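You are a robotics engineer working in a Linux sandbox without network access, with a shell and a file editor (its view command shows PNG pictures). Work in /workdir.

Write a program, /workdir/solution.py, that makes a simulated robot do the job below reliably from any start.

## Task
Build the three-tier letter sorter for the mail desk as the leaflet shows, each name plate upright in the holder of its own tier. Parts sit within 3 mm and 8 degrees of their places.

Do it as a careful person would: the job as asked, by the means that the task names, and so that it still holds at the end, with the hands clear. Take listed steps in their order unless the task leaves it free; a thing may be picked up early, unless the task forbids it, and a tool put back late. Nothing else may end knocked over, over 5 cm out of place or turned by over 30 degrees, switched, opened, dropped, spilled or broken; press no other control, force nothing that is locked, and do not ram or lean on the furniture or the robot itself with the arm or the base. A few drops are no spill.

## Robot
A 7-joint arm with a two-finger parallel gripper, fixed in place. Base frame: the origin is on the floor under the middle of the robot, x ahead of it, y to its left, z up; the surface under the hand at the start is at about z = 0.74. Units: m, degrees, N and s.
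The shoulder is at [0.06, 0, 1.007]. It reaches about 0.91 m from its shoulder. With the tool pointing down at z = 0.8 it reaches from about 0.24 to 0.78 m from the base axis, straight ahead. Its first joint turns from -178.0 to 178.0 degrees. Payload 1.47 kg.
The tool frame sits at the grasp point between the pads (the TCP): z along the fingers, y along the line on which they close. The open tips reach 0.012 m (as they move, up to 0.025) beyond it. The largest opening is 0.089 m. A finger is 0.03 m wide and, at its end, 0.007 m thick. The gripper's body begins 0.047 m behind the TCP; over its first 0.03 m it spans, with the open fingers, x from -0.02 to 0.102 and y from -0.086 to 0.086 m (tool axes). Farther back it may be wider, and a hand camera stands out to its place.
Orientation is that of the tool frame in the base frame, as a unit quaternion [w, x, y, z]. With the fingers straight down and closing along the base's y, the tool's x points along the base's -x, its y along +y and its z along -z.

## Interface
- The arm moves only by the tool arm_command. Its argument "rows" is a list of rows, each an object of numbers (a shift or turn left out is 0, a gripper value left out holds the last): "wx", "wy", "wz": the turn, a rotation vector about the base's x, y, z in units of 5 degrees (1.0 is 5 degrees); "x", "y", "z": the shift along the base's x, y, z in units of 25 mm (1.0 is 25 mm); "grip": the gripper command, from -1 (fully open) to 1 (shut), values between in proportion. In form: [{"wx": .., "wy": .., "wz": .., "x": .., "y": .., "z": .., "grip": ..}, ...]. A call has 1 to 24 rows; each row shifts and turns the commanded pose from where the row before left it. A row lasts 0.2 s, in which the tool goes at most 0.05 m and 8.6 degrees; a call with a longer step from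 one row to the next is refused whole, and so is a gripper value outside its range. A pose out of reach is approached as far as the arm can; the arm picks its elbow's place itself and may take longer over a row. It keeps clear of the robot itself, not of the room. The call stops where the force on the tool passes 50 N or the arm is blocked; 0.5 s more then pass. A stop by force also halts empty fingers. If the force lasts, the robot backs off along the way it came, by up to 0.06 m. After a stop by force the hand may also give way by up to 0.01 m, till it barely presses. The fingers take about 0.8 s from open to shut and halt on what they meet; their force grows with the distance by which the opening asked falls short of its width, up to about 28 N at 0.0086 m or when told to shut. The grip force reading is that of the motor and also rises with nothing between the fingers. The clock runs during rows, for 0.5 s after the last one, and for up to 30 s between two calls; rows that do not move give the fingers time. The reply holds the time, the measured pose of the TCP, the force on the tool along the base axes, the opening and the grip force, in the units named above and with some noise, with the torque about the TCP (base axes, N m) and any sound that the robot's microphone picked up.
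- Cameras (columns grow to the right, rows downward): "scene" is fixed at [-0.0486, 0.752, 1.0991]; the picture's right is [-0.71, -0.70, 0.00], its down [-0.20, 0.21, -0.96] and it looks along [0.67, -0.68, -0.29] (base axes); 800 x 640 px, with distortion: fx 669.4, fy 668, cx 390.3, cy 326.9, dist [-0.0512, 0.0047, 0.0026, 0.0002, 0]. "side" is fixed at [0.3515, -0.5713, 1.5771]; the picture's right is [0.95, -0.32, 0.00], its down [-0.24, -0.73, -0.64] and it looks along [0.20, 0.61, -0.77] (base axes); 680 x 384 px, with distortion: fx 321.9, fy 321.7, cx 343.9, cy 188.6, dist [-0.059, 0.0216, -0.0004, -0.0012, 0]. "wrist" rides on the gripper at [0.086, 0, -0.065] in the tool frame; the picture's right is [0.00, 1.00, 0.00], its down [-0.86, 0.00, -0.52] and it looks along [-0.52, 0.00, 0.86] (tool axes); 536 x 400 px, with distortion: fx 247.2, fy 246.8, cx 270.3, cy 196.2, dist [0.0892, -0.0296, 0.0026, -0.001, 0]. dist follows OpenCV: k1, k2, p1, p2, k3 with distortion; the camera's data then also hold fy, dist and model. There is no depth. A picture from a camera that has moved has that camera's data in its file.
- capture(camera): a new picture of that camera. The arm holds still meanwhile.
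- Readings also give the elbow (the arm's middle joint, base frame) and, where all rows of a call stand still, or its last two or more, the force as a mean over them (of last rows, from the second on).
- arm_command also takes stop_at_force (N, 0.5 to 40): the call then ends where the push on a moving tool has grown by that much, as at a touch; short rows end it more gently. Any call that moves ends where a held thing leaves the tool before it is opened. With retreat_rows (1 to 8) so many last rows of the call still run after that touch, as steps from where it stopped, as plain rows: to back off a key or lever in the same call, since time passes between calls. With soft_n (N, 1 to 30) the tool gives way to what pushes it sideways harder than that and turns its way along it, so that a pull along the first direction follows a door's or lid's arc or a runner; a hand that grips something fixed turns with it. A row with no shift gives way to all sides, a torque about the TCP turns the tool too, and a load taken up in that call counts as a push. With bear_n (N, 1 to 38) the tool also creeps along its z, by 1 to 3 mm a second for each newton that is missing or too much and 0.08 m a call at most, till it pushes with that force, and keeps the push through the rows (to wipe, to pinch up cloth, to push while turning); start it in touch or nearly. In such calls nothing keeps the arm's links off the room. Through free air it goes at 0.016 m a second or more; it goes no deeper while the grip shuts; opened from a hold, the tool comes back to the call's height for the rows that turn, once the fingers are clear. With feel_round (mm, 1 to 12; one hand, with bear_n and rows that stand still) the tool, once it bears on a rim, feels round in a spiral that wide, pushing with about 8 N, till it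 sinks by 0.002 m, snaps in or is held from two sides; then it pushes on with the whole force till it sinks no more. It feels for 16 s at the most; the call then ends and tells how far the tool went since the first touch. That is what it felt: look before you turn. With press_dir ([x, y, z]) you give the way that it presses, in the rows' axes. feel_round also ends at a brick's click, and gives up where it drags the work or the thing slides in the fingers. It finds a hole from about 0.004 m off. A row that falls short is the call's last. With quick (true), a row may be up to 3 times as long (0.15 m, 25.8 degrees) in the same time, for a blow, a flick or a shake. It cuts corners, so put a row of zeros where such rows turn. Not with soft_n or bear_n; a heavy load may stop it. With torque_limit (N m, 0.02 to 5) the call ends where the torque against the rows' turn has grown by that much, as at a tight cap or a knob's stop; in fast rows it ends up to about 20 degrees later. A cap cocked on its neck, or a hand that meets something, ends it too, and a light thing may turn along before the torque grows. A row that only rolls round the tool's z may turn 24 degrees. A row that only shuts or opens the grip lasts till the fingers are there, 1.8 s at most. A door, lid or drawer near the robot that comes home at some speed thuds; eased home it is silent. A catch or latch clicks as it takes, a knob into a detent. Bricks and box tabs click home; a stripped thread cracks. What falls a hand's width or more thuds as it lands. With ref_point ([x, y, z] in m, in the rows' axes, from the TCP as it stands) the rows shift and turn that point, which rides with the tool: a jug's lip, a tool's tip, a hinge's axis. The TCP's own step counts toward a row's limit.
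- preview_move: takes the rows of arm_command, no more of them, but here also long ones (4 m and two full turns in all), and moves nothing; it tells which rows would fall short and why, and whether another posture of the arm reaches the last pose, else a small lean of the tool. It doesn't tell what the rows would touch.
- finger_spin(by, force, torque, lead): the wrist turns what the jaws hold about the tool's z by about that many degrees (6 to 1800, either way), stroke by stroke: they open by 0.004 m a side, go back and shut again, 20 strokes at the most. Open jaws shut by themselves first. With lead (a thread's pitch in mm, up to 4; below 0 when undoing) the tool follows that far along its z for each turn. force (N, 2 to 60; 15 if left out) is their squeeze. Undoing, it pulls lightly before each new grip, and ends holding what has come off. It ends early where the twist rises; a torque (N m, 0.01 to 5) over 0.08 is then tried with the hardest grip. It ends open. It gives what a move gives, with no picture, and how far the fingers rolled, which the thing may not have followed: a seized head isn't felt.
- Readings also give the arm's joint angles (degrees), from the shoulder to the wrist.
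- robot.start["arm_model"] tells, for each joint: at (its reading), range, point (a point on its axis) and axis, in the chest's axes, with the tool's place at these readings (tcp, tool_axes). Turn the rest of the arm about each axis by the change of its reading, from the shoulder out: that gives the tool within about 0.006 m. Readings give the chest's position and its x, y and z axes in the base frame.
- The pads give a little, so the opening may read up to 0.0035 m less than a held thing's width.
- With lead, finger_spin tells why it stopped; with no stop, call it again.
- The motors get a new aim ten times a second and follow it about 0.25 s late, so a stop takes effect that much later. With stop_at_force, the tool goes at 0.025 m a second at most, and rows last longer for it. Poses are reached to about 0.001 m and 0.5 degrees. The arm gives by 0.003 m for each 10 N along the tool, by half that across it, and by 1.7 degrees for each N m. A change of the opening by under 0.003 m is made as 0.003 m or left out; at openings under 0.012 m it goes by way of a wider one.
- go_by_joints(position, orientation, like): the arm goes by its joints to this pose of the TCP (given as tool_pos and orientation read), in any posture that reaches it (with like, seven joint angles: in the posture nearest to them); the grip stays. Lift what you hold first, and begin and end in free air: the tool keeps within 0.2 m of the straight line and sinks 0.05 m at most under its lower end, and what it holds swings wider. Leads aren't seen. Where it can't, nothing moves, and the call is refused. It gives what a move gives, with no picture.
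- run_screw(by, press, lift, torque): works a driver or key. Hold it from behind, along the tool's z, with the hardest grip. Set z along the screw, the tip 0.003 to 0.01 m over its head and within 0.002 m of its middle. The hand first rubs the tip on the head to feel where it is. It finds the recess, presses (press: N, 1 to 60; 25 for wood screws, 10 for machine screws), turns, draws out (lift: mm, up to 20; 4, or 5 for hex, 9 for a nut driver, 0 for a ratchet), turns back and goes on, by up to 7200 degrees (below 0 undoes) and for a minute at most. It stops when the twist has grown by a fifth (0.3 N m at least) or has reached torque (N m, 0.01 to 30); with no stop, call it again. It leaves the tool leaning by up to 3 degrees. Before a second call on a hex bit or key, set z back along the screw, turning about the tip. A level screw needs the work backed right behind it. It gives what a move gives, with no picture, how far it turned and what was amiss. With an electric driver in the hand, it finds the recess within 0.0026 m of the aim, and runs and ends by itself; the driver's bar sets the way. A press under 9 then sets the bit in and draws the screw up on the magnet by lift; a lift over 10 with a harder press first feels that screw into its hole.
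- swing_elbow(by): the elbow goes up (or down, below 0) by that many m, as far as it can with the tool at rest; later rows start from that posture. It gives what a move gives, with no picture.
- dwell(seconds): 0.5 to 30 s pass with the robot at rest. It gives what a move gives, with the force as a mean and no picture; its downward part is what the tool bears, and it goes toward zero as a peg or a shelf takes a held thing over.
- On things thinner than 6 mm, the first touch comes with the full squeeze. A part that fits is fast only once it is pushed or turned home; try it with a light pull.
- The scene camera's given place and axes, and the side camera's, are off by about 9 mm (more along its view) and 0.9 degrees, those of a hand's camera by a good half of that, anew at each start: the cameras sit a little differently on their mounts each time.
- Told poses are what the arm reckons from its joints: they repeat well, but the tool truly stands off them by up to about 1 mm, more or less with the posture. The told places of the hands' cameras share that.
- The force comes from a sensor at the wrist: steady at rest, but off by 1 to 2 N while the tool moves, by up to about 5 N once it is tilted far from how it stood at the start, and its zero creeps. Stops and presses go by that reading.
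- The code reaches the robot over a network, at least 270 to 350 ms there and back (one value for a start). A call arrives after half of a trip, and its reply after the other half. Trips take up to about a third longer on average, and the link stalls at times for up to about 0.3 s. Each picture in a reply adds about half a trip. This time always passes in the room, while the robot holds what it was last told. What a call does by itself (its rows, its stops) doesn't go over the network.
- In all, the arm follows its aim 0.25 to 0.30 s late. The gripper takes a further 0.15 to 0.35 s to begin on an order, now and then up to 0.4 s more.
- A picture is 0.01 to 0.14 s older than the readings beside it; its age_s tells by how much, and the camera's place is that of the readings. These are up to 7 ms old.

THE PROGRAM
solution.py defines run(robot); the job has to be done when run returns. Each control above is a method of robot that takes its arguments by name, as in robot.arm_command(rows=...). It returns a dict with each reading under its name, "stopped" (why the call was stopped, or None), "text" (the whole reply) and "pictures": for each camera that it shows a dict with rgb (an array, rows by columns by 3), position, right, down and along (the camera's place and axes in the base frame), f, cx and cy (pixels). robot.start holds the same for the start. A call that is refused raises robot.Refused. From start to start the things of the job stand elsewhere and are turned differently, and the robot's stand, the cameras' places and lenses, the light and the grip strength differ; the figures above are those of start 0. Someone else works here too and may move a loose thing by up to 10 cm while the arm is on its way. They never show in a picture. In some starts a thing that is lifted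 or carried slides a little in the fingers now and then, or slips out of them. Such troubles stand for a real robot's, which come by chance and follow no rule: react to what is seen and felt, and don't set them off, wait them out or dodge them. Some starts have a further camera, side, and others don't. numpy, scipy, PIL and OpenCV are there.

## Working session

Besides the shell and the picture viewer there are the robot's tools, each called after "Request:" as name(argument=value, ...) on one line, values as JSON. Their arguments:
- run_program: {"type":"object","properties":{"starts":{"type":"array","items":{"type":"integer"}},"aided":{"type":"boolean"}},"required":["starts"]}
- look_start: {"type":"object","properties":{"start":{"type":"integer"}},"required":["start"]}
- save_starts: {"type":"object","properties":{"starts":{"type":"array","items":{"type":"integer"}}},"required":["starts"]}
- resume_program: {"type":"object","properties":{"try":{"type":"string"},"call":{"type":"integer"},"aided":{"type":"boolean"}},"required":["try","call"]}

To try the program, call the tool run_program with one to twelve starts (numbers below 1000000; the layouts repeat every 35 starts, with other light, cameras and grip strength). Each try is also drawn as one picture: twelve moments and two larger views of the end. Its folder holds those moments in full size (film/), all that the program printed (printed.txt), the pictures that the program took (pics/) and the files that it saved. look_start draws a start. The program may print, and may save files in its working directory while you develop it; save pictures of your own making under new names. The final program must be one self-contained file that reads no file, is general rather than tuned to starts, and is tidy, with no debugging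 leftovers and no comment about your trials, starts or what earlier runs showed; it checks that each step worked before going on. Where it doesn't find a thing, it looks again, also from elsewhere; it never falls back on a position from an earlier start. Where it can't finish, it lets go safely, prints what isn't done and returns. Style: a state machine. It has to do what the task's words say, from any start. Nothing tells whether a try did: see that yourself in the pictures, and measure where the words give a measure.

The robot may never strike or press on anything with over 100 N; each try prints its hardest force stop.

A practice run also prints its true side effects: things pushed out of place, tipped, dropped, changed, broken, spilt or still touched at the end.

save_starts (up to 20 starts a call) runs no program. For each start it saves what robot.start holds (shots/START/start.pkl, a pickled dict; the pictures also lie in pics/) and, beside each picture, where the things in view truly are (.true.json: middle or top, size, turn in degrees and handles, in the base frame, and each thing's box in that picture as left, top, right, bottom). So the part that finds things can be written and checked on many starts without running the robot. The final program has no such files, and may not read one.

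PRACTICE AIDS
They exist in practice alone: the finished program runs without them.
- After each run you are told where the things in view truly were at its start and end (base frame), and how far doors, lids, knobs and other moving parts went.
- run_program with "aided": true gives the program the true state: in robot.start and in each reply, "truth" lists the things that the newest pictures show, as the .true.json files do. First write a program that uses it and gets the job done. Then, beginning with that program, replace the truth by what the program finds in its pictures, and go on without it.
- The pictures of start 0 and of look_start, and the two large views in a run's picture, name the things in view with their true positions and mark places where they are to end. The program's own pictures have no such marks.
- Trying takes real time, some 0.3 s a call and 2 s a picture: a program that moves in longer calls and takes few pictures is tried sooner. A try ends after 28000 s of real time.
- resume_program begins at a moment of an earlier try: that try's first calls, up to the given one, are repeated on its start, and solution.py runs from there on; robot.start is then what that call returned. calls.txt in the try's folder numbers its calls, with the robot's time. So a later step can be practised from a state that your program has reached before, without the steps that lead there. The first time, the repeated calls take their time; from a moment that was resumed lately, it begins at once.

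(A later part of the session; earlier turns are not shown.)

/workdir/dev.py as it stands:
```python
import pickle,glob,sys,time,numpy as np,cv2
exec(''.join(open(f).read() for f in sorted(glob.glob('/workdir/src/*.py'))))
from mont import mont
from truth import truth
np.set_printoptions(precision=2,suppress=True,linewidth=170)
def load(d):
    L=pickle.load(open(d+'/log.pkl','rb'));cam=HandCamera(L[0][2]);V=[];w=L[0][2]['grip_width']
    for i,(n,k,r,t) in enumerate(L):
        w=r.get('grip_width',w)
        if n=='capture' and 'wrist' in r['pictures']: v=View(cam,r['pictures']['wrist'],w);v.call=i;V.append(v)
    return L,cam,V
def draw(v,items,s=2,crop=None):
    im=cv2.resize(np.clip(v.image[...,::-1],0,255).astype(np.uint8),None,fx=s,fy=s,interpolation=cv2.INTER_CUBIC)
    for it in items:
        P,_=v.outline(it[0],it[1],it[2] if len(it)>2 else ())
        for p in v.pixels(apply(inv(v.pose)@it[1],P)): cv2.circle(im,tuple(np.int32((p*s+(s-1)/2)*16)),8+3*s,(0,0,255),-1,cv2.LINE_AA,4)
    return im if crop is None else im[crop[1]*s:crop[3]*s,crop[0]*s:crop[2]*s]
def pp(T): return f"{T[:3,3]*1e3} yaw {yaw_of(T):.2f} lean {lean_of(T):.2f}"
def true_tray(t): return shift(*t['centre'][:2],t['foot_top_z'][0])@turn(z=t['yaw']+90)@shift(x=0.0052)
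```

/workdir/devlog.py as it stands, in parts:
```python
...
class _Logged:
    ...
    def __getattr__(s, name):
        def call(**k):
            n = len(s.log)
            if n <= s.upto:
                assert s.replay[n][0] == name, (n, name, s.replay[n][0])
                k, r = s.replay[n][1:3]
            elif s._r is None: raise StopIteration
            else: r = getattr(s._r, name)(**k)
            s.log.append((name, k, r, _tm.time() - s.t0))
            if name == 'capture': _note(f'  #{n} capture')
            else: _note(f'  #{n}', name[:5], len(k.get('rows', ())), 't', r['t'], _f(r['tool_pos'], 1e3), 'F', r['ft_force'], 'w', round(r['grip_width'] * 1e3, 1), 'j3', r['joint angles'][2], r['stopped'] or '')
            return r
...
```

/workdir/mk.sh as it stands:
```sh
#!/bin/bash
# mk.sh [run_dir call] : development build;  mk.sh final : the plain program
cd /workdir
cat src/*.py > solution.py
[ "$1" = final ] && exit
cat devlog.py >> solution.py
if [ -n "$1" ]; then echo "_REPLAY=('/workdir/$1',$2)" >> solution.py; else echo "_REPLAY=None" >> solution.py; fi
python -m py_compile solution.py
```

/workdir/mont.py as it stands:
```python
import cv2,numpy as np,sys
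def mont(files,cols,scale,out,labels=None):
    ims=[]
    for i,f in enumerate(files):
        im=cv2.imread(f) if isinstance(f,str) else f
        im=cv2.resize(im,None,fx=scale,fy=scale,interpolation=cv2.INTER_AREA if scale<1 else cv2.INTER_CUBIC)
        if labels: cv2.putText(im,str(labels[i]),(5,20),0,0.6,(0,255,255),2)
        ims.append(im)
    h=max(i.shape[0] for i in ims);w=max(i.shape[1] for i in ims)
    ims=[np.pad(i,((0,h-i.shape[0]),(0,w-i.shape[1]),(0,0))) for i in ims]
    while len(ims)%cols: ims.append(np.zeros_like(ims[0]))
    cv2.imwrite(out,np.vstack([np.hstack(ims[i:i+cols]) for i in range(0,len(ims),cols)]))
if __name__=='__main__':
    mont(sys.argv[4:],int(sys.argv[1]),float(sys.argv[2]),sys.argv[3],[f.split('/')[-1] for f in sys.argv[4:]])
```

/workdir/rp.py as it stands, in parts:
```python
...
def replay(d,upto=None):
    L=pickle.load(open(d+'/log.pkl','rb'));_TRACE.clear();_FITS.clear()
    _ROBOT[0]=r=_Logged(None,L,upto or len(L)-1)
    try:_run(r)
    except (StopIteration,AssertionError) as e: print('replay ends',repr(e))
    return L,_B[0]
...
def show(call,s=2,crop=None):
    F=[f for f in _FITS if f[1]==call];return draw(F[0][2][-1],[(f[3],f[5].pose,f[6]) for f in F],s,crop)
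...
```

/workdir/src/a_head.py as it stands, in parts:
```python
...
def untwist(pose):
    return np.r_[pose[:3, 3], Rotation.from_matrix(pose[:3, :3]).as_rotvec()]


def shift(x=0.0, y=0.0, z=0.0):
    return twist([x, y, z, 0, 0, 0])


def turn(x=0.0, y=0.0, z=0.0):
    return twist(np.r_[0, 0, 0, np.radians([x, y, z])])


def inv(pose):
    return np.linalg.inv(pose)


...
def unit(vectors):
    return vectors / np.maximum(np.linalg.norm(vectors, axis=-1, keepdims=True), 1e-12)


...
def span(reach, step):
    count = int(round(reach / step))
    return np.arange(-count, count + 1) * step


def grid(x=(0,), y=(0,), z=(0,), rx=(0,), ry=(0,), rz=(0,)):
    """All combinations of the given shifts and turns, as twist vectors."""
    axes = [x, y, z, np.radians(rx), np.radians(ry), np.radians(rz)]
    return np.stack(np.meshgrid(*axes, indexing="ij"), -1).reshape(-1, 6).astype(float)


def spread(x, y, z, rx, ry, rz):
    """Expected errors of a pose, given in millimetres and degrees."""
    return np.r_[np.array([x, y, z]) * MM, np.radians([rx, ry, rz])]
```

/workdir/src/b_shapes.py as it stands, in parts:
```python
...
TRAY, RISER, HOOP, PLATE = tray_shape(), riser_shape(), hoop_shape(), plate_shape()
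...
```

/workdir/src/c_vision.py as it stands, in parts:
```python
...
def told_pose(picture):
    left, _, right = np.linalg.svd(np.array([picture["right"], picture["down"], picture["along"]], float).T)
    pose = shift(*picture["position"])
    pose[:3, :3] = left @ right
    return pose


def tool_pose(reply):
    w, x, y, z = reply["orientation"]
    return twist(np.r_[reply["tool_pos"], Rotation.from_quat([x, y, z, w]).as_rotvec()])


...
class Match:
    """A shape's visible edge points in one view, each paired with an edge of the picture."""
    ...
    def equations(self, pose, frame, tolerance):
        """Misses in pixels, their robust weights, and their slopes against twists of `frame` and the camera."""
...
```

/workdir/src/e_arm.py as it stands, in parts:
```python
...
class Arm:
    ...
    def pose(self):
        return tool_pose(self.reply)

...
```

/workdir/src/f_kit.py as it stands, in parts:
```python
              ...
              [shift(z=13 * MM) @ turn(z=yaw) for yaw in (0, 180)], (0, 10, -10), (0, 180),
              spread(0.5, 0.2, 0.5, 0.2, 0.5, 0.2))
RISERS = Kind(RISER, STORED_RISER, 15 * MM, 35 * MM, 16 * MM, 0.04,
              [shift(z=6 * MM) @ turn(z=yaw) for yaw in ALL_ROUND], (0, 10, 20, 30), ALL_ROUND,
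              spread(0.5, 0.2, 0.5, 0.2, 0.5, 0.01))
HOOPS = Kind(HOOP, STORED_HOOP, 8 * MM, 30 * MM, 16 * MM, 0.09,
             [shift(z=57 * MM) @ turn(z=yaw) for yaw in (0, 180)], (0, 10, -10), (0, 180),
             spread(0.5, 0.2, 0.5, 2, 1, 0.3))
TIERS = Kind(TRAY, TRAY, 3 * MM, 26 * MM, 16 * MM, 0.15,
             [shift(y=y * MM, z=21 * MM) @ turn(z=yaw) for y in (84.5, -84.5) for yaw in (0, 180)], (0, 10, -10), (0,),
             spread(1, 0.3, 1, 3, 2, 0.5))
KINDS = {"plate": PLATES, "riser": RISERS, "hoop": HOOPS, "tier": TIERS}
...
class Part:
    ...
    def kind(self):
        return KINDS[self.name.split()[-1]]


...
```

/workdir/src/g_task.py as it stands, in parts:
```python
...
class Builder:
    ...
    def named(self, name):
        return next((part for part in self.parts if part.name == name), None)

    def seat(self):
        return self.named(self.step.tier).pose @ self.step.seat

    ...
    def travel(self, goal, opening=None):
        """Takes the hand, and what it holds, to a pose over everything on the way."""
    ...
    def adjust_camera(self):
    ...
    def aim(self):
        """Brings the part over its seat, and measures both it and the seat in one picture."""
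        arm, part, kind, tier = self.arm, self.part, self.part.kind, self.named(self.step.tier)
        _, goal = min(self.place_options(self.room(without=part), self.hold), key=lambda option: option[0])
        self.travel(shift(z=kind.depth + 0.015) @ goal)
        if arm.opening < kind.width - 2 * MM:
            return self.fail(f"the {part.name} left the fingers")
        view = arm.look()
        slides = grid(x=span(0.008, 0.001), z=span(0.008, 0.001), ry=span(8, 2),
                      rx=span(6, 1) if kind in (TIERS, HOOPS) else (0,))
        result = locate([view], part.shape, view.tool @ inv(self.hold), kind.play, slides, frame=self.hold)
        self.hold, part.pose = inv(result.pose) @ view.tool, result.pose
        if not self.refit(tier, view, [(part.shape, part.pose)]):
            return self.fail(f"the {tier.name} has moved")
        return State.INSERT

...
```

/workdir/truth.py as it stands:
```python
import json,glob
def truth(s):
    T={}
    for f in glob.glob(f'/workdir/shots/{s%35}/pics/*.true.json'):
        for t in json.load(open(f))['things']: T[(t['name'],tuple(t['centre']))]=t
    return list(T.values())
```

View /workdir/v/a.png

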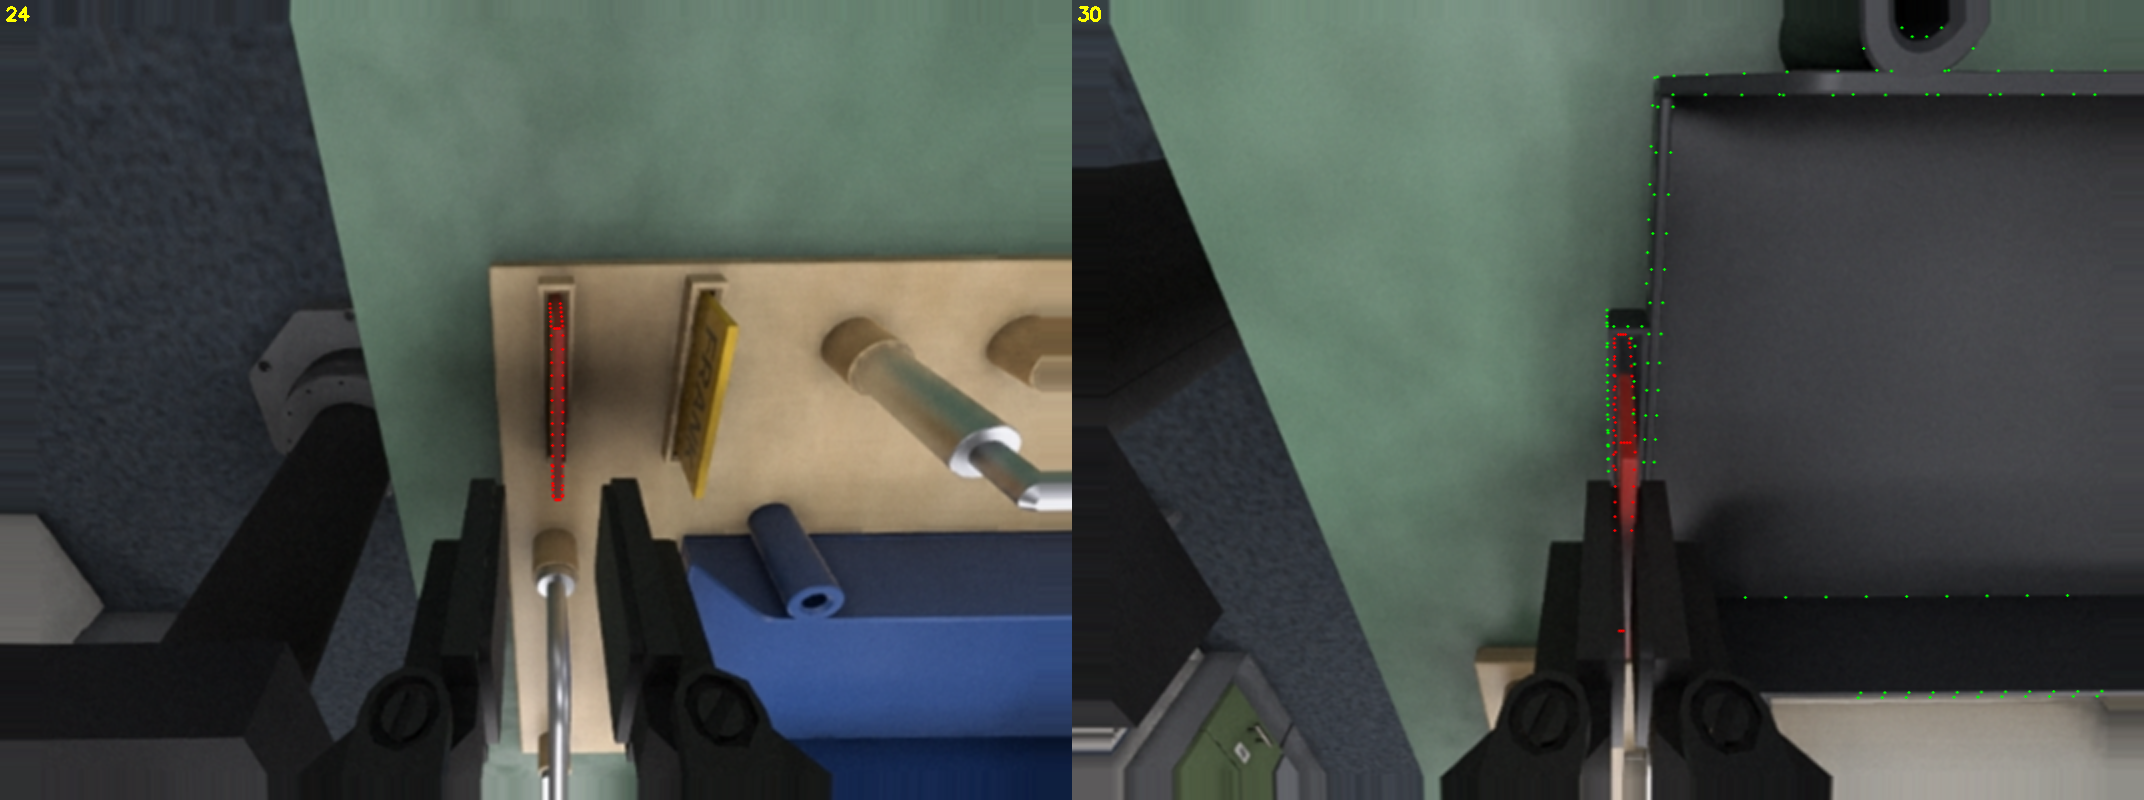

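```bash
cd /workdir; python - <<'E'
p='src/g_task.py';s=open(p).read()
s=s.replace('''        self.travel(shift(z=kind.depth + 0.015) @ goal)
''','''        inward = 0 if kind is TIERS else 0.03 * unit((tier.pose - self.seat())[:3, 3] * (1, 1, 0))
        self.travel(shift(*(np.array([0, 0, kind.depth + 0.015]) + inward)) @ goal)
''')
s=s.replace('''        slides = grid(x=span(0.008, 0.001), z=span(0.008, 0.001), ry=span(8, 2),
                      rx=span(6, 1) if kind in (TIERS, HOOPS) else (0,))
''','''        slides = grid(y=span(0.001, 0.0005), ry=span(3, 0.5) if kind is TIERS else (0,),
                      rx=span(6, 0.5) if kind in (TIERS, HOOPS) else (0,))
''')
open(p,'w').write(s)
p='src/f_kit.py';s=open(p).read()
s=s.replace("spread(0.5, 0.2, 0.5, 0.2, 0.5, 0.2)","spread(0.2, 0.6, 0.2, 0.3, 0.2, 0.3)").replace("spread(0.5, 0.2, 0.5, 0.2, 0.5, 0.01)","spread(0.5, 0.6, 0.5, 0.2, 0.5, 0.01)").replace("spread(0.5, 0.2, 0.5, 2, 1, 0.3)","spread(0.5, 0.6, 0.5, 2, 0.5, 0.3)").replace("spread(1, 0.3, 1, 3, 2, 0.5)","spread(1, 0.6, 1, 3, 2, 0.5)")
open(p,'w').write(s)
E
sed -i "s/r\['stopped'\] or ''/(r['stopped'] or '')[:70]/" devlog.py; ./mk.sh
```

```text
(no output)
```

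Request:
run_program(starts=[38,39], aided=true)

```text
start 38: the program ran to its end; ended at 90 s after 34 calls; force stops 0; side effects: sorter plate0 is still touched; picture: runs/009_start38/film.png
truly, at the start (base frame, m): black letter tier middle [0.518, 0.057, 0.76], turned -90.0 degrees; blue letter tier middle [0.527, 0.314, 0.768], turned -90.0 degrees; tier riser middle [0.455, 0.488, 0.786], turned -90.0 degrees; tier riser middle [0.51, 0.488, 0.786], turned -90.0 degrees; tier riser middle [0.565, 0.488, 0.786], turned -90.0 degrees; tier riser middle [0.62, 0.488, 0.786], turned -90.0 degrees; carrying hoop middle [0.358, 0.31, 0.781], turned 0.0 degrees; red name plate middle [0.358, 0.478, 0.763], turned -90.0 degrees; yellow name plate middle [0.403, 0.478, 0.763], turned -90.0 degrees; white letter tier middle [0.527, -0.174, 0.768], turned -90.0 degrees; tier riser middle [0.455, -0.348, 0.786], turned -90.0 degrees; tier riser middle [0.51, -0.348, 0.786], turned -90.0 degrees; tier riser middle [0.565, -0.348, 0.786], turned -90.0 degrees; tier riser middle [0.62, -0.348, 0.786], turned -90.0 degrees; carrying hoop middle [0.358, -0.17, 0.781], turned 0.0 degrees; green name plate middle [0.375, -0.338, 0.763], turned -90.0 degrees
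truly, at the end (base frame, m): black letter tier middle [0.518, 0.057, 0.76], turned -90.0 degrees; blue letter tier middle [0.527, 0.314, 0.768], turned -90.0 degrees; tier riser middle [0.455, 0.488, 0.786], turned -90.0 degrees; tier riser middle [0.51, 0.488, 0.786], turned -90.0 degrees; tier riser middle [0.565, 0.488, 0.786], turned -90.0 degrees; tier riser middle [0.62, 0.488, 0.786], turned -90.0 degrees; carrying hoop middle [0.358, 0.31, 0.781], turned 0.0 degrees; red name plate middle [0.396, 0.056, 0.769], turned -91.0 degrees; yellow name plate middle [0.403, 0.478, 0.763], turned -90.0 degrees; white letter tier middle [0.527, -0.174, 0.768], turned -90.0 degrees; tier riser middle [0.455, -0.348, 0.786], turned -90.0 degrees; tier riser middle [0.51, -0.348, 0.786], turned -90.0 degrees; tier riser middle [0.565, -0.348, 0.786], turned -90.0 degrees; tier riser middle [0.62, -0.348, 0.786], turned -90.0 degrees; carrying hoop middle [0.358, -0.17, 0.781], turned 0.0 degrees; green name plate middle [0.375, -0.338, 0.763], turned -90.0 degrees
Stopped: the red plate did not go in. Not done: red plate onto the black tier; riser onto the black tier; riser onto the black tier; riser onto the black tier; riser onto the black tier; blue tier onto the black tier; yellow plate onto the blue tier; riser onto the blue tier; riser onto the blue tier; riser onto the blue tier; riser onto the blue tier; white tier onto the blue tier; green plate onto the white tier; hoop onto the white tier; hoop onto the white tier

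start 39: the program ran to its end; ended at 152 s after 71 calls; force stops 0; side effects: sorter riser1 is still touched; picture: runs/009_start39/film.png
truly, at the start (base frame, m): black letter tier middle [0.502, 0.004, 0.76], turned -90.0 degrees; blue letter tier middle [0.477, 0.264, 0.768], turned -90.0 degrees; tier riser middle [0.405, 0.438, 0.786], turned -90.0 degrees; tier riser middle [0.46, 0.438, 0.786], turned -90.0 degrees; tier riser middle [0.515, 0.438, 0.786], turned -90.0 degrees; tier riser middle [0.57, 0.438, 0.786], turned -90.0 degrees; carrying hoop middle [0.308, 0.26, 0.781], turned 0.0 degrees; red name plate middle [0.308, 0.428, 0.763], turned -90.0 degrees; yellow name plate middle [0.353, 0.428, 0.763], turned -90.0 degrees; white letter tier middle [0.463, -0.253, 0.768], turned 179.0 degrees; tier riser middle [0.415, -0.412, 0.786], turned -86.0 degrees; tier riser middle [0.47, -0.408, 0.786], turned -86.0 degrees; tier riser middle [0.524, -0.404, 0.786], turned -86.0 degrees; tier riser middle [0.579, -0.4, 0.786], turned -86.0 degrees; carrying hoop middle [0.305, -0.241, 0.781], turned 4.0 degrees; green name plate middle [0.334, -0.407, 0.763], turned -86.0 degrees
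truly, at the end (base frame, m): black letter tier middle [0.501, 0.005, 0.76], turned -90.0 degrees; blue letter tier middle [0.477, 0.264, 0.768], turned -90.0 degrees; tier riser middle [0.59, 0.1, 0.8], turned -61.0 degrees; tier riser middle [0.593, -0.088, 0.814], turned 180.0 degrees; tier riser middle [0.515, 0.438, 0.786], turned -90.0 degrees; tier riser middle [0.57, 0.438, 0.786], turned -90.0 degrees; carrying hoop middle [0.308, 0.26, 0.781], turned 0.0 degrees; red name plate middle [0.38, 0.005, 0.759], turned -90.0 degrees; yellow name plate middle [0.353, 0.428, 0.763], turned -90.0 degrees; white letter tier middle [0.463, -0.253, 0.768], turned 179.0 degrees; tier riser middle [0.415, -0.412, 0.786], turned -86.0 degrees; tier riser middle [0.47, -0.408, 0.786], turned -86.0 degrees; tier riser middle [0.524, -0.404, 0.786], turned -86.0 degrees; tier riser middle [0.579, -0.4, 0.786], turned -86.0 degrees; carrying hoop middle [0.305, -0.241, 0.781], turned 4.0 degrees; green name plate middle [0.334, -0.407, 0.763], turned -86.0 degrees
Stopped: the riser did not go in. Not done: riser onto the black tier; riser onto the black tier; riser onto the black tier; blue tier onto the black tier; yellow plate onto the blue tier; riser onto the blue tier; riser onto the blue tier; riser onto the blue tier; riser onto the blue tier; white tier onto the blue tier; green plate onto the white tier; hoop onto the white tier; hoop onto the white tier
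```

```bash
cd /workdir; sed -n '/^INSPECT/,$p' runs/009_start38/trace.txt | cut -c1-150; sed -n '/^CALIB/,$p' runs/009_start39/trace.txt | cut -c1-150
```

```text
INSPECT red plate onto the black tier [after call 21]
  #22 arm_c 24 t 65.4 [416.2 320.9 845.3] F [0.4, 0.2, 0.1] w 20.1 j3 -0.4 
  #23 arm_c 15 t 69.3 [356.2 476.9 839.4] F [0.1, -0.2, 0.0] w 20.1 j3 9.7 
  #24 capture
    refit n=57 s=0.78 d [-0.3 -0.4  0.2 -0.   0.   0.4] at [357.5 477.7 763. ] 90.3
GRASP red plate onto the black tier [after call 24]
  #25 arm_c 9 t 72.9 [357.7 476.1 789.7] F [0.0, 0.1, 0.1] w 20.1 j3 9.2 
  #26 arm_c 1 t 74.1 [356.9 478.5 790.1] F [0.0, -0.3, 0.0] w 20.1 j3 9.3 
  #27 arm_c 1 t 75.2 [357.5 477.5 789.8] F [0.1, -0.2, -0.1] w 20.1 j3 9.2 
  #28 arm_c 1 t 76.9 [357.6 477.5 789.9] F [0.0, -0.4, 0.1] w 2.7 j3 9.2 
  #29 arm_c 4 t 78.6 [357.3 477.3 814.9] F [0.2, -0.1, -0.1] w 2.7 j3 9.7 
AIM red plate onto the black tier [after call 29]
  #30 arm_c 18 t 83.1 [427.   56.4 810.1] F [-0.1, 0.0, 0.1] w 2.7 j3 -9.5 
  #31 capture
    aim n=73 s=0.80 d [ 0.   1.6  0.1  0.  -0.1 -1.5] at [427.7  56.4 783.6] 92.1
    refit n=162 s=0.73 d [ 0.1  0.2  0.2 -0.1 -0.1  0.1] at [522.9  57.2 740.7] 0.6
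INSERT red plate onto the black tier [after call 31]
  #32 arm_c 11 t 86.9 [395.6  55.8 798. ] F [0.0, -0.2, -0.1] w 2.7 j3 -9.0 
  #33 arm_c 1 t 88.0 [395.8  55.8 798.1] F [-0.1, 0.0, -0.1] w 2.7 j3 -9.0 
  #34 arm_c 11 t 89.8 [396.1  56.  796. ] F [0.1, 0.1, 0.2] w 2.7 j3 -9.0 stopped in row 4: the force on the tool changed by as much as was aske
GIVE_UP red plate onto the black tier [after call 34]
CALIBRATE red plate onto the black tier [after call 16]
  #17 arm_c 12 t 48.5 [507.2  15.2 856.3] F [-0.5, -0.1, 0.2] w 88.8 j3 -16.6 
  #18 capture
    sight_tier n=361 s=0.77 d [ 0.4  0.3  0.8 -0.1  0.  -0. ] at [507.4   5.  740.4] 0.1
  #19 arm_c 24 t 54.7 [509.8  -7.4 856.2] F [-0.5, 0.2, -0.3] w 88.8 j3 -23.8 
  #20 arm_c 4 t 56.3 [509.1 -10.1 856.2] F [-0.1, -0.2, -0.1] w 88.8 j3 -24.5 
  #21 capture
    sight_tier n=367 s=0.74 d [-0.6  0.4 -0.2 -0.1  0.1 -0. ] at [506.7   5.3 739.8] 0.1
CHOOSE red plate onto the black tier [after call 21]
INSPECT red plate onto the black tier [after call 21]
  #22 arm_c 24 t 63.5 [373.7 284.6 845.3] F [-0.2, -0.8, -0.2] w 19.6 j3 -0.5 
  #23 arm_c 13 t 66.9 [308.6 425.4 839.4] F [0.3, -0.3, 0.1] w 19.6 j3 6.0 
  #24 capture
    refit n=57 s=0.77 d [ 0.  -0.7  0.1  0.  -0.  -0.6] at [308.7 428.6 762.8] 89.2
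GRASP red plate onto the black tier [after call 24]
  #25 arm_c 9 t 70.2 [310.3 425.4 789.1] F [-0.2, -0.2, 0.2] w 19.6 j3 5.8 
  #26 arm_c 1 t 71.4 [309.1 428.5 790.9] F [0.3, -0.7, 0.2] w 19.6 j3 6.2 
  #27 arm_c 1 t 72.4 [307.4 428.7 789.6] F [0.1, -0.2, 0.0] w 19.6 j3 6.0 
  #28 arm_c 1 t 73.4 [308.7 428.2 789.3] F [-0.5, -0.2, -0.5] w 19.6 j3 6.1 
  #29 arm_c 1 t 75.1 [308.7 428.1 789.5] F [-0.6, -0.2, 0.1] w 2.7 j3 6.1 
  #30 arm_c 4 t 76.7 [308.5 428.2 814.7] F [0.0, -0.1, -0.6] w 2.7 j3 6.6 
AIM red plate onto the black tier [after call 30]
  #31 arm_c 18 t 81.2 [412.3   4.6 809.9] F [0.1, -0.7, 0.3] w 2.7 j3 -25.8 
  #32 capture
    aim n=46 s=0.65 d [-0.1  1.4 -0.1  0.1 -0.   0.1] at [412.8   5.9 783.3] 90.0
    refit n=206 s=0.69 d [ 0.1  0.2  0.6 -0.   0.   0. ] at [507.1   5.3 740.6] 0.2
INSERT red plate onto the black tier [after call 32]
  #33 arm_c 10 t 84.6 [381.    4.7 797.9] F [-0.1, 0.2, 0.0] w 2.7 j3 -25.2 
  #34 arm_c 1 t 85.7 [380.    5.  798.3] F [-0.3, -0.2, 0.2] w 2.7 j3 -25.6 
  #35 arm_c 1 t 86.8 [381.1   4.4 798.4] F [-0.4, -0.1, -0.2] w 2.7 j3 -25.5 
  #36 arm_c 1 t 87.8 [380.2   4.9 798.6] F [0.3, -0.3, 0.2] w 2.7 j3 -25.1 
  #37 arm_c 11 t 90.9 [380.5   5.  785.3] F [0.2, 0.0, 0.6] w 2.7 j3 -25.5 
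  #38 arm_c 1 t 92.3 [380.5   5.  785.3] F [-0.1, 0.0, 0.5] w 20.0 j3 -25.5 
  #39 arm_c 4 t 93.9 [380.1   4.4 835.3] F [0.1, -0.1, -0.2] w 20.0 j3 -23.5 
VERIFY red plate onto the black tier [after call 39]
  #40 capture
    refit n=60 s=0.89 d [ 0.3  0.7  0.   0.  -0.  -0.3] at [381.1   5.2 759.7] 89.9
CHOOSE riser onto the black tier [after call 40]
INSPECT riser onto the black tier [after call 40]
  #41 arm_c 19 t 99.3 [405.7 437.7 856. ] F [-0.2, -0.6, 0.3] w 34.8 j3 -0.5 
  #42 capture
    refit n=112 s=0.75 d [-0.6 -0.3 -0.4  0.  -0.   0. ] at [404.7 438.4 785.8] 0.0
GRASP riser onto the black tier [after call 42]
  #43 arm_c 9 t 102.7 [405.  437.5 805.7] F [0.0, -0.3, -0.1] w 34.8 j3 -0.2 
  #44 arm_c 1 t 103.7 [405.4 438.7 805.6] F [0.1, -0.1, 0.2] w 34.8 j3 -0.3 
  #45 arm_c 1 t 104.7 [404.1 437.9 805.5] F [0.0, -0.2, -0.3] w 34.8 j3 -0.5 
  #46 arm_c 1 t 105.8 [404.4 438.9 806.5] F [-0.2, -0.4, 0.1] w 34.8 j3 -0.2 
  #47 arm_c 1 t 107.4 [405.1 438.7 806.7] F [-0.2, -0.3, -0.1] w 14.9 j3 -0.2 
  #48 arm_c 4 t 109.0 [405.  439.  831.6] F [-0.3, -0.5, -0.4] w 14.9 j3 -0.1 
AIM riser onto the black tier [after call 48]
  #49 arm_c 15 t 112.8 [571.8  77.6 852.7] F [-0.2, -0.4, 0.4] w 14.9 j3 -9.3 
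  #50 capture
    aim n=79 s=0.59 d [-0.6  1.4 -0.4 -0.  -0.  -0. ] at [571.6  77.5 832.2] 29.8
    refit n=318 s=0.76 d [-0.7 -0.3  0.1 -0.1  0.1 -0. ] at [506.3   5.  740.7] 0.1
INSERT riser onto the black tier [after call 50]
  #51 arm_c 10 t 116.2 [590.5 101.5 840.3] F [0.1, -0.4, -0.4] w 14.9 j3 -10.8 
  #52 arm_c 1 t 117.3 [590.3 100.5 839.1] F [-0.5, 0.0, 0.0] w 14.9 j3 -10.9 
  #53 arm_c 1 t 118.3 [590.5 101.7 840.2] F [0.0, -0.3, 0.0] w 14.9 j3 -10.9 
  #54 arm_c 1 t 119.4 [590.4 100.3 840.1] F [-0.2, -0.1, 0.1] w 14.9 j3 -11.0 
  #55 arm_c 14 t 123.0 [590.7  99.9 820.7] F [0.1, -0.3, 0.3] w 14.9 j3 -10.4 
  #56 arm_c 1 t 124.6 [590.4 100.  820.1] F [-0.3, 0.2, 0.2] w 34.8 j3 -10.4 
  #57 arm_c 4 t 126.2 [590.5 100.1 870. ] F [0.0, 0.0, -0.1] w 34.8 j3 -10.7 
VERIFY riser onto the black tier [after call 57]
  #58 capture
    refit n=83 s=0.78 d [-0.5  0.9 -0.1 -0.   0.1  0. ] at [590.7 100.2 800.3] 0.1
CHOOSE riser onto the black tier [after call 58]
INSPECT riser onto the black tier [after call 58]
  #59 arm_c 13 t 130.4 [460.5 438.3 856.5] F [0.2, 0.2, 0.1] w 34.8 j3 -4.8 
  #60 capture
    refit n=111 s=0.73 d [-0.7 -0.5 -0.7 -0.  -0.   0. ] at [459.6 438.3 785.6] 0.0
GRASP riser onto the black tier [after call 60]
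  #61 arm_c 9 t 133.7 [459.8 438.5 805.6] F [0.4, -0.3, 0.4] w 34.8 j3 -4.3 
  #62 arm_c 1 t 134.7 [459.6 438.3 805.3] F [0.6, -0.1, 0.4] w 34.8 j3 -4.0 
  #63 arm_c 1 t 136.3 [459.4 437.2 805.3] F [0.3, -0.1, 0.3] w 14.9 j3 -4.0 
  #64 arm_c 4 t 138.0 [460.  437.4 830.6] F [0.5, 0.4, -0.2] w 14.9 j3 -4.0 
AIM riser onto the black tier [after call 64]
  #65 arm_c 19 t 142.7 [570.3 -66.4 851.8] F [0.3, -0.3, -0.3] w 14.9 j3 -32.6 
  #66 capture
    aim n=79 s=0.60 d [-0.4  1.3 -0.4 -0.  -0.1 -0. ] at [570.5 -66.  832.3] -90.0
    refit n=302 s=0.70 d [ 0.1  0.4 -0.5  0.2  0.1  0.1] at [506.4   5.4 740.3] 0.3
INSERT riser onto the black tier [after call 66]
  #67 arm_c 10 t 146.0 [592.5 -87.9 838.1] F [0.1, -0.4, -0.2] w 14.9 j3 -31.2 
  #68 arm_c 1 t 147.0 [592.6 -86.9 838.4] F [0.0, 0.1, -0.4] w 14.9 j3 -31.1 
  #69 arm_c 1 t 148.1 [593.5 -88.3 838.4] F [-0.3, -0.1, -0.5] w 14.9 j3 -31.1 
  #70 arm_c 1 t 149.1 [592.7 -87.1 838.1] F [-0.3, -0.1, 0.0] w 14.9 j3 -31.0 
  #71 arm_c 14 t 151.4 [592.8 -87.2 833.4] F [-0.8, -0.1, 0.3] w 14.9 j3 -30.7 stopped in row 7: the force on the tool changed by as much as was aske
GIVE_UP riser onto the black tier [after call 71]
```

```bash
cd /workdir; python - <<'E'
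from rp import *
ims=[]
replay('runs/009_start38'); ims.append(show(31,4,(200,130,340,400)))
replay('runs/009_start39'); ims+= [show(c,4,(200,130,340,400)) for c in (32,50,66)]
mont(ims,4,0.9,'v/a.png')
E
```

```text
Stopped: the red plate did not go in. Not done: red plate onto the black tier; riser onto the black tier; riser onto the black tier; riser onto the black tier; riser onto the black tier; blue tier onto the black tier; yellow plate onto the blue tier; riser onto the blue tier; riser onto the blue tier; riser onto the blue tier; riser onto the blue tier; white tier onto the blue tier; green plate onto the white tier; hoop onto the white tier; hoop onto the white tier
Stopped: the riser did not go in. Not done: riser onto the black tier; riser onto the black tier; riser onto the black tier; blue tier onto the black tier; yellow plate onto the blue tier; riser onto the blue tier; riser onto the blue tier; riser onto the blue tier; riser onto the blue tier; white tier onto the blue tier; green plate onto the white tier; hoop onto the white tier; hoop onto the white tier
```

View /workdir/v/a.png

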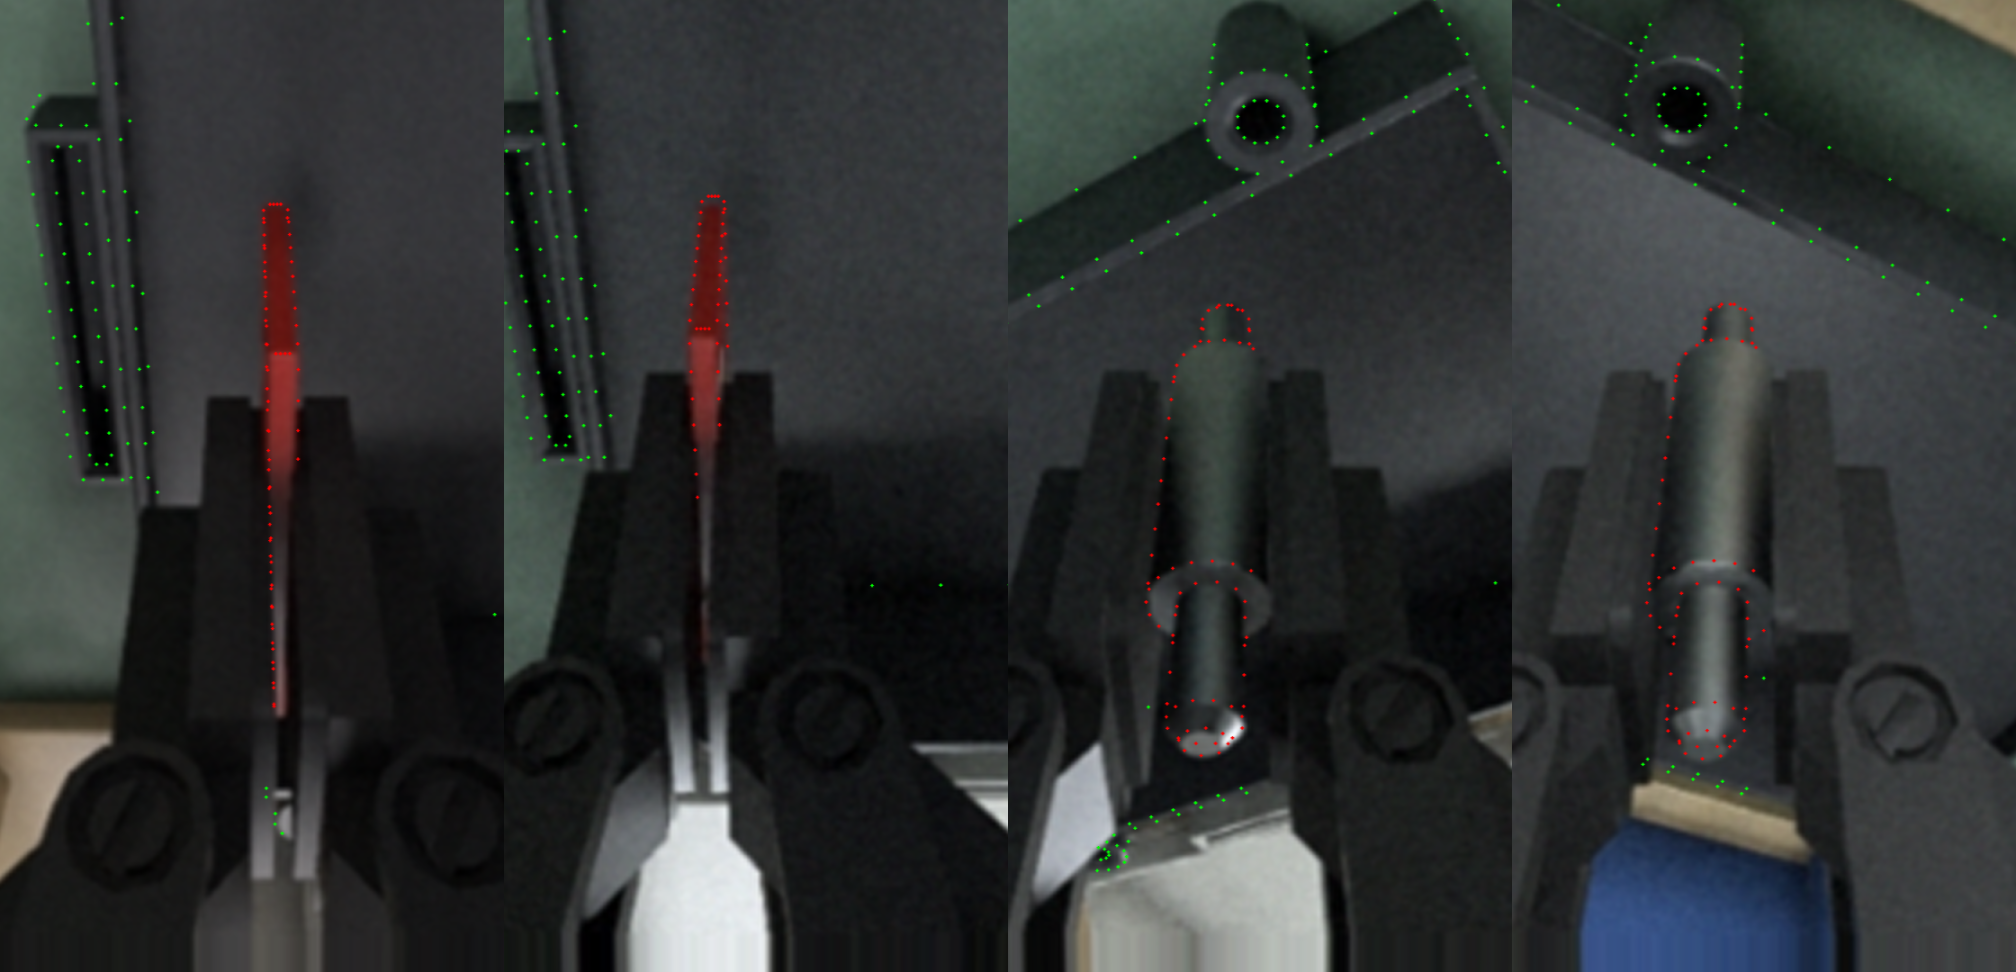

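```bash
cd /workdir; python - <<'E'
from dev import *
for d in ('009_start38','009_start39'):
    L=pickle.load(open(f'runs/{d}/log.pkl','rb'));last=L[0][2]
    nom=shift(.086,0,-.065)
    for i,(n,k,r,t) in enumerate(L):
        if 'tool_pos' in r:last=r
        if r.get('pictures',{}).get('wrist'):
            p=r['pictures']['wrist'];M=inv(tool_pose(last))@told_pose(p)
            print(i,M[:3,3]*1e3,np.degrees(untwist(M)[3:]),p.get('age_s'),p['position'] if i<5 else '')
E
```

```text
0 [ 86.9   0.8 -64.9] [-24.34 -24.5   87.61] 0.016 [0.35 0.1  1.06]
4 [ 86.1   -0.46 -65.35] [-24.39 -24.44  87.57] 0.033 [0.56 0.32 1.22]
6 [ 85.57  -0.62 -65.11] [-24.43 -24.27  87.58] 0.015 
8 [ 85.7   -0.44 -65.15] [-24.43 -24.27  87.58] 0.015 
10 [ 86.01  -0.5  -65.27] [-24.4  -24.39  87.64] 0.028 
12 [ 85.79   0.16 -65.16] [-24.37 -24.26  87.57] 0.043 
14 [ 85.59  -0.3  -65.34] [-24.45 -24.3   87.73] 0.037 
16 [ 87.1   -0.38 -64.83] [-24.45 -24.5   87.64] 0.032 
18 [ 86.51  -0.45 -65.12] [-24.43 -24.51  87.65] 0.046 
21 [ 85.8    0.77 -64.8 ] [-24.32 -24.48  87.65] 0.033 
24 [ 86.3   -0.07 -64.9 ] [-24.38 -24.58  87.6 ] 0.037 
31 [ 86.81  -0.09 -65.32] [-24.47 -24.46  87.66] 0.029 
0 [ 86.1   1.2 -65.2] [-24.35 -24.45  87.58] 0.101 [0.31 0.23 1.1 ]
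4 [ 86.61  -0.86 -65.14] [-24.48 -24.27  87.53] 0.12 [0.56 0.32 1.22]
6 [ 86.62  -1.09 -64.86] [-24.5  -24.4   87.53] 0.126 
8 [ 86.44  -1.2  -64.86] [-24.48 -24.34  87.54] 0.122 
10 [ 86.84  -0.97 -65.  ] [-24.53 -24.36  87.5 ] 0.112 
12 [ 85.87   0.12 -65.21] [-24.33 -24.38  87.51] 0.101 
14 [ 86.34  -0.56 -65.38] [-24.42 -24.47  87.61] 0.118 
16 [ 87.46   0.58 -65.08] [-24.44 -24.52  87.6 ] 0.1 
18 [ 87.29   0.38 -65.28] [-24.42 -24.53  87.51] 0.13 
21 [ 85.4   -0.28 -65.2 ] [-24.32 -24.34  87.57] 0.126 
24 [ 86.95   0.53 -64.81] [-24.32 -24.55  87.66] 0.126 
32 [ 87.25   0.43 -65.14] [-24.32 -24.56  87.61] 0.11 
40 [ 87.34   0.34 -65.22] [-24.5  -24.51  87.63] 0.102 
42 [ 87.11  -0.89 -65.32] [-24.52 -24.31  87.62] 0.121 
50 [ 87.11  -0.29 -65.01] [-24.49 -24.51  87.63] 0.127 
58 [ 87.27  -0.28 -65.  ] [-24.47 -24.5   87.59] 0.123 
60 [ 86.73  -0.55 -65.08] [-24.45 -24.41  87.61] 0.104 
66 [ 85.5   -0.82 -65.22] [-24.41 -24.23  87.57] 0.124 
```

```bash
cd /workdir; python - <<'E'
from dev import *
L=pickle.load(open(f'runs/009_start39/log.pkl','rb'));last=L[0][2]
for i,(n,k,r,t) in enumerate(L[:33]):
    if 'tool_pos' in r:last=r
    if r.get('pictures',{}).get('wrist'):
        p=r['pictures']['wrist']
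        T=told_pose(p)@inv(shift(.086,0,-.065)@turn(y=-31.3)@turn(z=90))
        print(i,last['tool_pos'],last['orientation'],list(map(float,p['position'])),list(map(float,p['along'])),(T[:3,3]-last['tool_pos'])*1e3)
print({k:v for k,v in p.items() if k!='rgb'}); print(L[32][2]['text'][:400])
for s in range(8):
    st=pickle.load(open(f'shots/{s}/start.pkl','rb'));M=inv(tool_pose(st))@told_pose(st['pictures']['wrist']);print(M[:3,3]*1e3,np.degrees(untwist(M)[3:]),np.array(st['arm_model']['tcp'])*1e3+[0,0,1007.1]-np.array(st['tool_pos'])*1e3)
E
```

```text
0 [0.4002, 0.2323, 1.0336] [0.0, 0.0, 1.0, 0.0] [0.3141, 0.2335, 1.0988] [0.5171, -0.0011, -0.8559] [-0.28  1.11 -0.04]
4 [0.5002, 0.2998, 1.1297] [-0.024, 0.976, 0.147, 0.156] [0.5592, 0.3188, 1.2186] [-0.2135, -0.0674, -0.9746] [0.62 0.82 0.12]
6 [0.5204, 0.0603, 1.13] [-0.003, 0.987, 0.031, 0.156] [0.5826, 0.0656, 1.2184] [-0.2284, -0.0191, -0.9734] [ 0.73  1.01 -0.05]
8 [0.4992, -0.1803, 1.1301] [0.014, 0.983, -0.097, 0.155] [0.5605, -0.1915, 1.2184] [-0.2245, 0.0456, -0.9734] [ 0.88  0.88 -0.16]
10 [0.4605, -0.2928, 0.9698] [-0.018, 0.978, 0.18, 0.102] [0.527, -0.2663, 1.0513] [-0.3077, -0.121, -0.9437] [0.63 1.03 0.05]
12 [0.4316, -0.332, 0.9699] [-0.079, -0.645, 0.758, -0.066] [0.4203, -0.4018, 1.0513] [0.0513, 0.326, -0.944] [-0.17 -0.12 -0.09]
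14 [0.4786, 0.304, 0.9696] [0.021, 0.978, -0.183, 0.101] [0.5452, 0.2791, 1.0513] [-0.3101, 0.117, -0.9435] [0.62 0.45 0.31]
16 [0.4481, 0.3388, 0.9697] [-0.079, 0.647, 0.755, 0.068] [0.4376, 0.4101, 1.0515] [0.0499, -0.3261, -0.944] [0.22 1.57 0.29]
18 [0.5072, 0.0152, 0.8563] [0.001, 0.707, 0.707, 0.002] [0.5073, 0.1024, 0.9217] [0.0027, -0.5174, -0.8558] [0.33 1.36 0.18]
21 [0.5091, -0.0101, 0.8562] [0.0, 0.708, -0.707, 0.0] [0.5095, -0.0955, 0.9214] [-0.0006, 0.5158, -0.8567] [ 0.28  0.32 -0.17]
24 [0.3086, 0.4254, 0.8394] [0.004, 0.708, 0.706, -0.001] [0.3091, 0.5128, 0.9036] [-0.0007, -0.5238, -0.8519] [ 0.21  1.08 -0.37]
32 [0.4123, 0.0046, 0.8099] [0.004, 0.706, 0.708, -0.002] [0.4123, 0.0924, 0.8743] [0.0012, -0.5251, -0.8511] [ 0.15  1.38 -0.04]
{'position': array([0.41, 0.09, 0.87]), 'right': array([1., 0., 0.]), 'down': array([ 0.  , -0.85,  0.53]), 'along': array([ 0.  , -0.53, -0.85]), 'f': 247.2, 'cx': 270.3, 'cy': 196.2, 'fy': 246.8, 'dist': array([ 0.09, -0.03,  0.  , -0.  ,  0.  ]), 'model': 'radial', 'age_s': 0.11}
taken
[ 87.2    0.03 -65.3 ] [-24.32 -24.42  87.53] [ 0.1 -0.1  0.2]
[ 86.7  -0.7 -65.1] [-24.38 -24.37  87.65] [0.  0.  0.1]
[ 85.6  -0.9 -65. ] [-24.55 -24.42  87.58] [ 0.1 -0.1  0.1]
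[ 86.4  -1.  -64.9] [-24.5  -24.45  87.56] [-0.1 -0.1 -0.1]
[ 85.67   0.5  -65.17] [-24.33 -24.48  87.66] [0.  0.1 0.1]
[ 87.     0.33 -65.1 ] [-24.41 -24.38  87.57] [0.  0.1 0.2]
[ 86.   -0.9 -64.9] [-24.37 -24.38  87.55] [0.2 0.  0. ]
[ 86.1   0.9 -64.7] [-24.44 -24.41  87.54] [ 0.   0.2 -0.1]
```

```bash
cd /workdir; python - <<'E'
from rp import *
import io,contextlib
from truth import truth
NOM=shift(.086,0,-.065)@turn(y=-31.2)@turn(z=90)
for d in ('009_start38','009_start39','008_start38'):
    with contextlib.redirect_stdout(io.StringIO()): L,b=replay('runs/'+d,22)
    cam=b.arm.camera
    dl={};last=L[0][2];ang=[]
    for i,(n,k,r,t) in enumerate(L):
        if 'tool_pos' in r:last=r
        if r.get('pictures',{}).get('wrist'):
            T=told_pose(r['pictures']['wrist']);dl[T[:3,3].tobytes()]=(T@inv(NOM))[:3,3]-last['tool_pos'];ang.append(untwist(inv(tool_pose(last))@T@inv(NOM))[3:]*57.3)
    print('ang',np.mean(ang,0),np.std(ang,0))
    views={id(v):v for _,v,_ in b.sightings};orig={i:v.told.copy() for i,v in views.items()}
    TT={t['name'].split()[0]+' tier':shift(*t['centre'][:2],t['foot_top_z'][0])@turn(z=t['yaw']+90)@shift(x=0.0052) for t in truth(int(d.split('start')[1])) if 'letter' in t['name']}
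    for k in (-2,-1.5,-1,-0.5,0,0.5,1):
        for i,v in views.items(): v.told=shift(*(k*dl[orig[i][:3,3].tobytes()]))@orig[i]
        b.adjust_camera();c=0;n=0
        for name,v,seen in b.sightings:
            m=Match(v,TRAY,v.pose@seen,(),1.1);mi,w,_,_=m.equations(b.named(name).pose,np.eye(4),1.0);c+=(m.weights*np.log1p(mi**2)).sum()
        print(k,round(c,1),untwist(cam.error)*_U if 0 else untwist(cam.error)*[1e3,1e3,1e3,57.3,57.3,57.3],*[(b.named(n).pose-TT[n])[:3,3]*1e3 for n in TT])
E
```

```text
ang [-0.01  0.06  0.05] [0.08 0.07 0.06]
-2 1070.8 [-3.1  -2.64  9.44  0.08  0.36 -0.01] [ 0.7  -0.54  0.05] [ 0.28 -0.98 -0.05] [ 0.27 -0.32  0.11]
-1.5 1046.9 [-3.09 -2.53  9.4   0.07  0.36 -0.02] [ 0.42 -0.41  0.14] [ 0.02 -0.72  0.06] [ 0.02 -0.16  0.18]
-1 1009.9 [-3.08 -2.41  9.34  0.05  0.37 -0.03] [ 0.13 -0.27  0.24] [-0.23 -0.46  0.18] [-0.22 -0.01  0.27]
-0.5 1016.8 [-3.06 -2.29  9.29  0.04  0.37 -0.04] [-0.15 -0.14  0.33] [-0.48 -0.2   0.31] [-0.46  0.15  0.37]
0 1030.8 [-3.04 -2.17  9.23  0.03  0.37 -0.05] [-0.43 -0.    0.43] [-0.74  0.06  0.43] [-0.71  0.3   0.45]
0.5 1063.6 [-3.03 -2.05  9.18  0.02  0.38 -0.06] [-0.71  0.13  0.52] [-0.99  0.31  0.54] [-0.95  0.45  0.56]
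1 1086.3 [-3.   -1.96  9.15  0.    0.38 -0.07] [-0.99  0.26  0.59] [-1.24  0.57  0.64] [-1.2   0.61  0.61]
ang [-0.    0.03  0.01] [0.08 0.07 0.06]
-2 1122.6 [ 6.4  -2.51 -2.39 -0.08  0.17  0.11] [-0.76 -0.57 -0.39] [-0.17 -1.01 -0.16] [-0.13 -0.84  0.17]
-1.5 1079.3 [ 6.32 -2.35 -2.3  -0.09  0.18  0.12] [-0.63 -0.16 -0.27] [-0.13 -0.65 -0.05] [-0.12 -0.47  0.16]
-1 1051.1 [ 6.25 -2.18 -2.22 -0.11  0.19  0.13] [-0.5   0.24 -0.17] [-0.07 -0.27  0.11] [-0.11 -0.09  0.13]
-0.5 1039.7 [ 6.17 -2.02 -2.12 -0.12  0.2   0.14] [-0.36  0.65 -0.07] [-0.02  0.11  0.26] [-0.11  0.28  0.1 ]
0 1035.9 [ 6.08 -1.85 -2.03 -0.13  0.22  0.15] [-0.22  1.06  0.04] [0.04 0.48 0.39] [-0.1   0.65  0.06]
0.5 1064.6 [ 6.01 -1.69 -1.94 -0.15  0.23  0.17] [-0.08  1.46  0.13] [0.09 0.85 0.55] [-0.08  1.03  0.04]
1 1101.8 [ 5.94 -1.54 -1.83 -0.16  0.24  0.18] [0.05 1.88 0.21] [0.15 1.24 0.7 ] [-0.07  1.4  -0.02]
ang [-0.04  0.05  0.03] [0.08 0.06 0.05]
-2 1094.5 [-3.24 -3.19  9.05 -0.02  0.4  -0.09] [ 0.31 -1.04  0.5 ] [ 0.33 -0.36  0.21] [-0.04 -0.64  0.34]
-1.5 1045.6 [-3.13 -3.01  9.1  -0.02  0.38 -0.07] [ 0.13 -0.8   0.48] [ 0.08 -0.25  0.27] [-0.22 -0.42  0.41]
-1 1028.2 [-3.03 -2.82  9.14 -0.02  0.37 -0.06] [-0.05 -0.56  0.46] [-0.18 -0.14  0.33] [-0.4  -0.21  0.48]
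-0.5 988.0 [-2.92 -2.65  9.18 -0.03  0.36 -0.04] [-0.23 -0.32  0.43] [-0.44 -0.04  0.38] [-0.59  0.01  0.54]
0 996.8 [-2.81 -2.46  9.21 -0.03  0.35 -0.02] [-0.41 -0.08  0.43] [-0.7   0.06  0.45] [-0.77  0.22  0.62]
0.5 993.8 [-2.69 -2.3   9.27 -0.03  0.33 -0.01] [-0.59  0.16  0.38] [-0.97  0.17  0.5 ] [-0.96  0.45  0.66]
1 1044.3 [-2.59 -2.11  9.32 -0.04  0.32  0.01] [-0.76  0.4   0.37] [-1.23  0.27  0.57] [-1.14  0.66  0.73]
```

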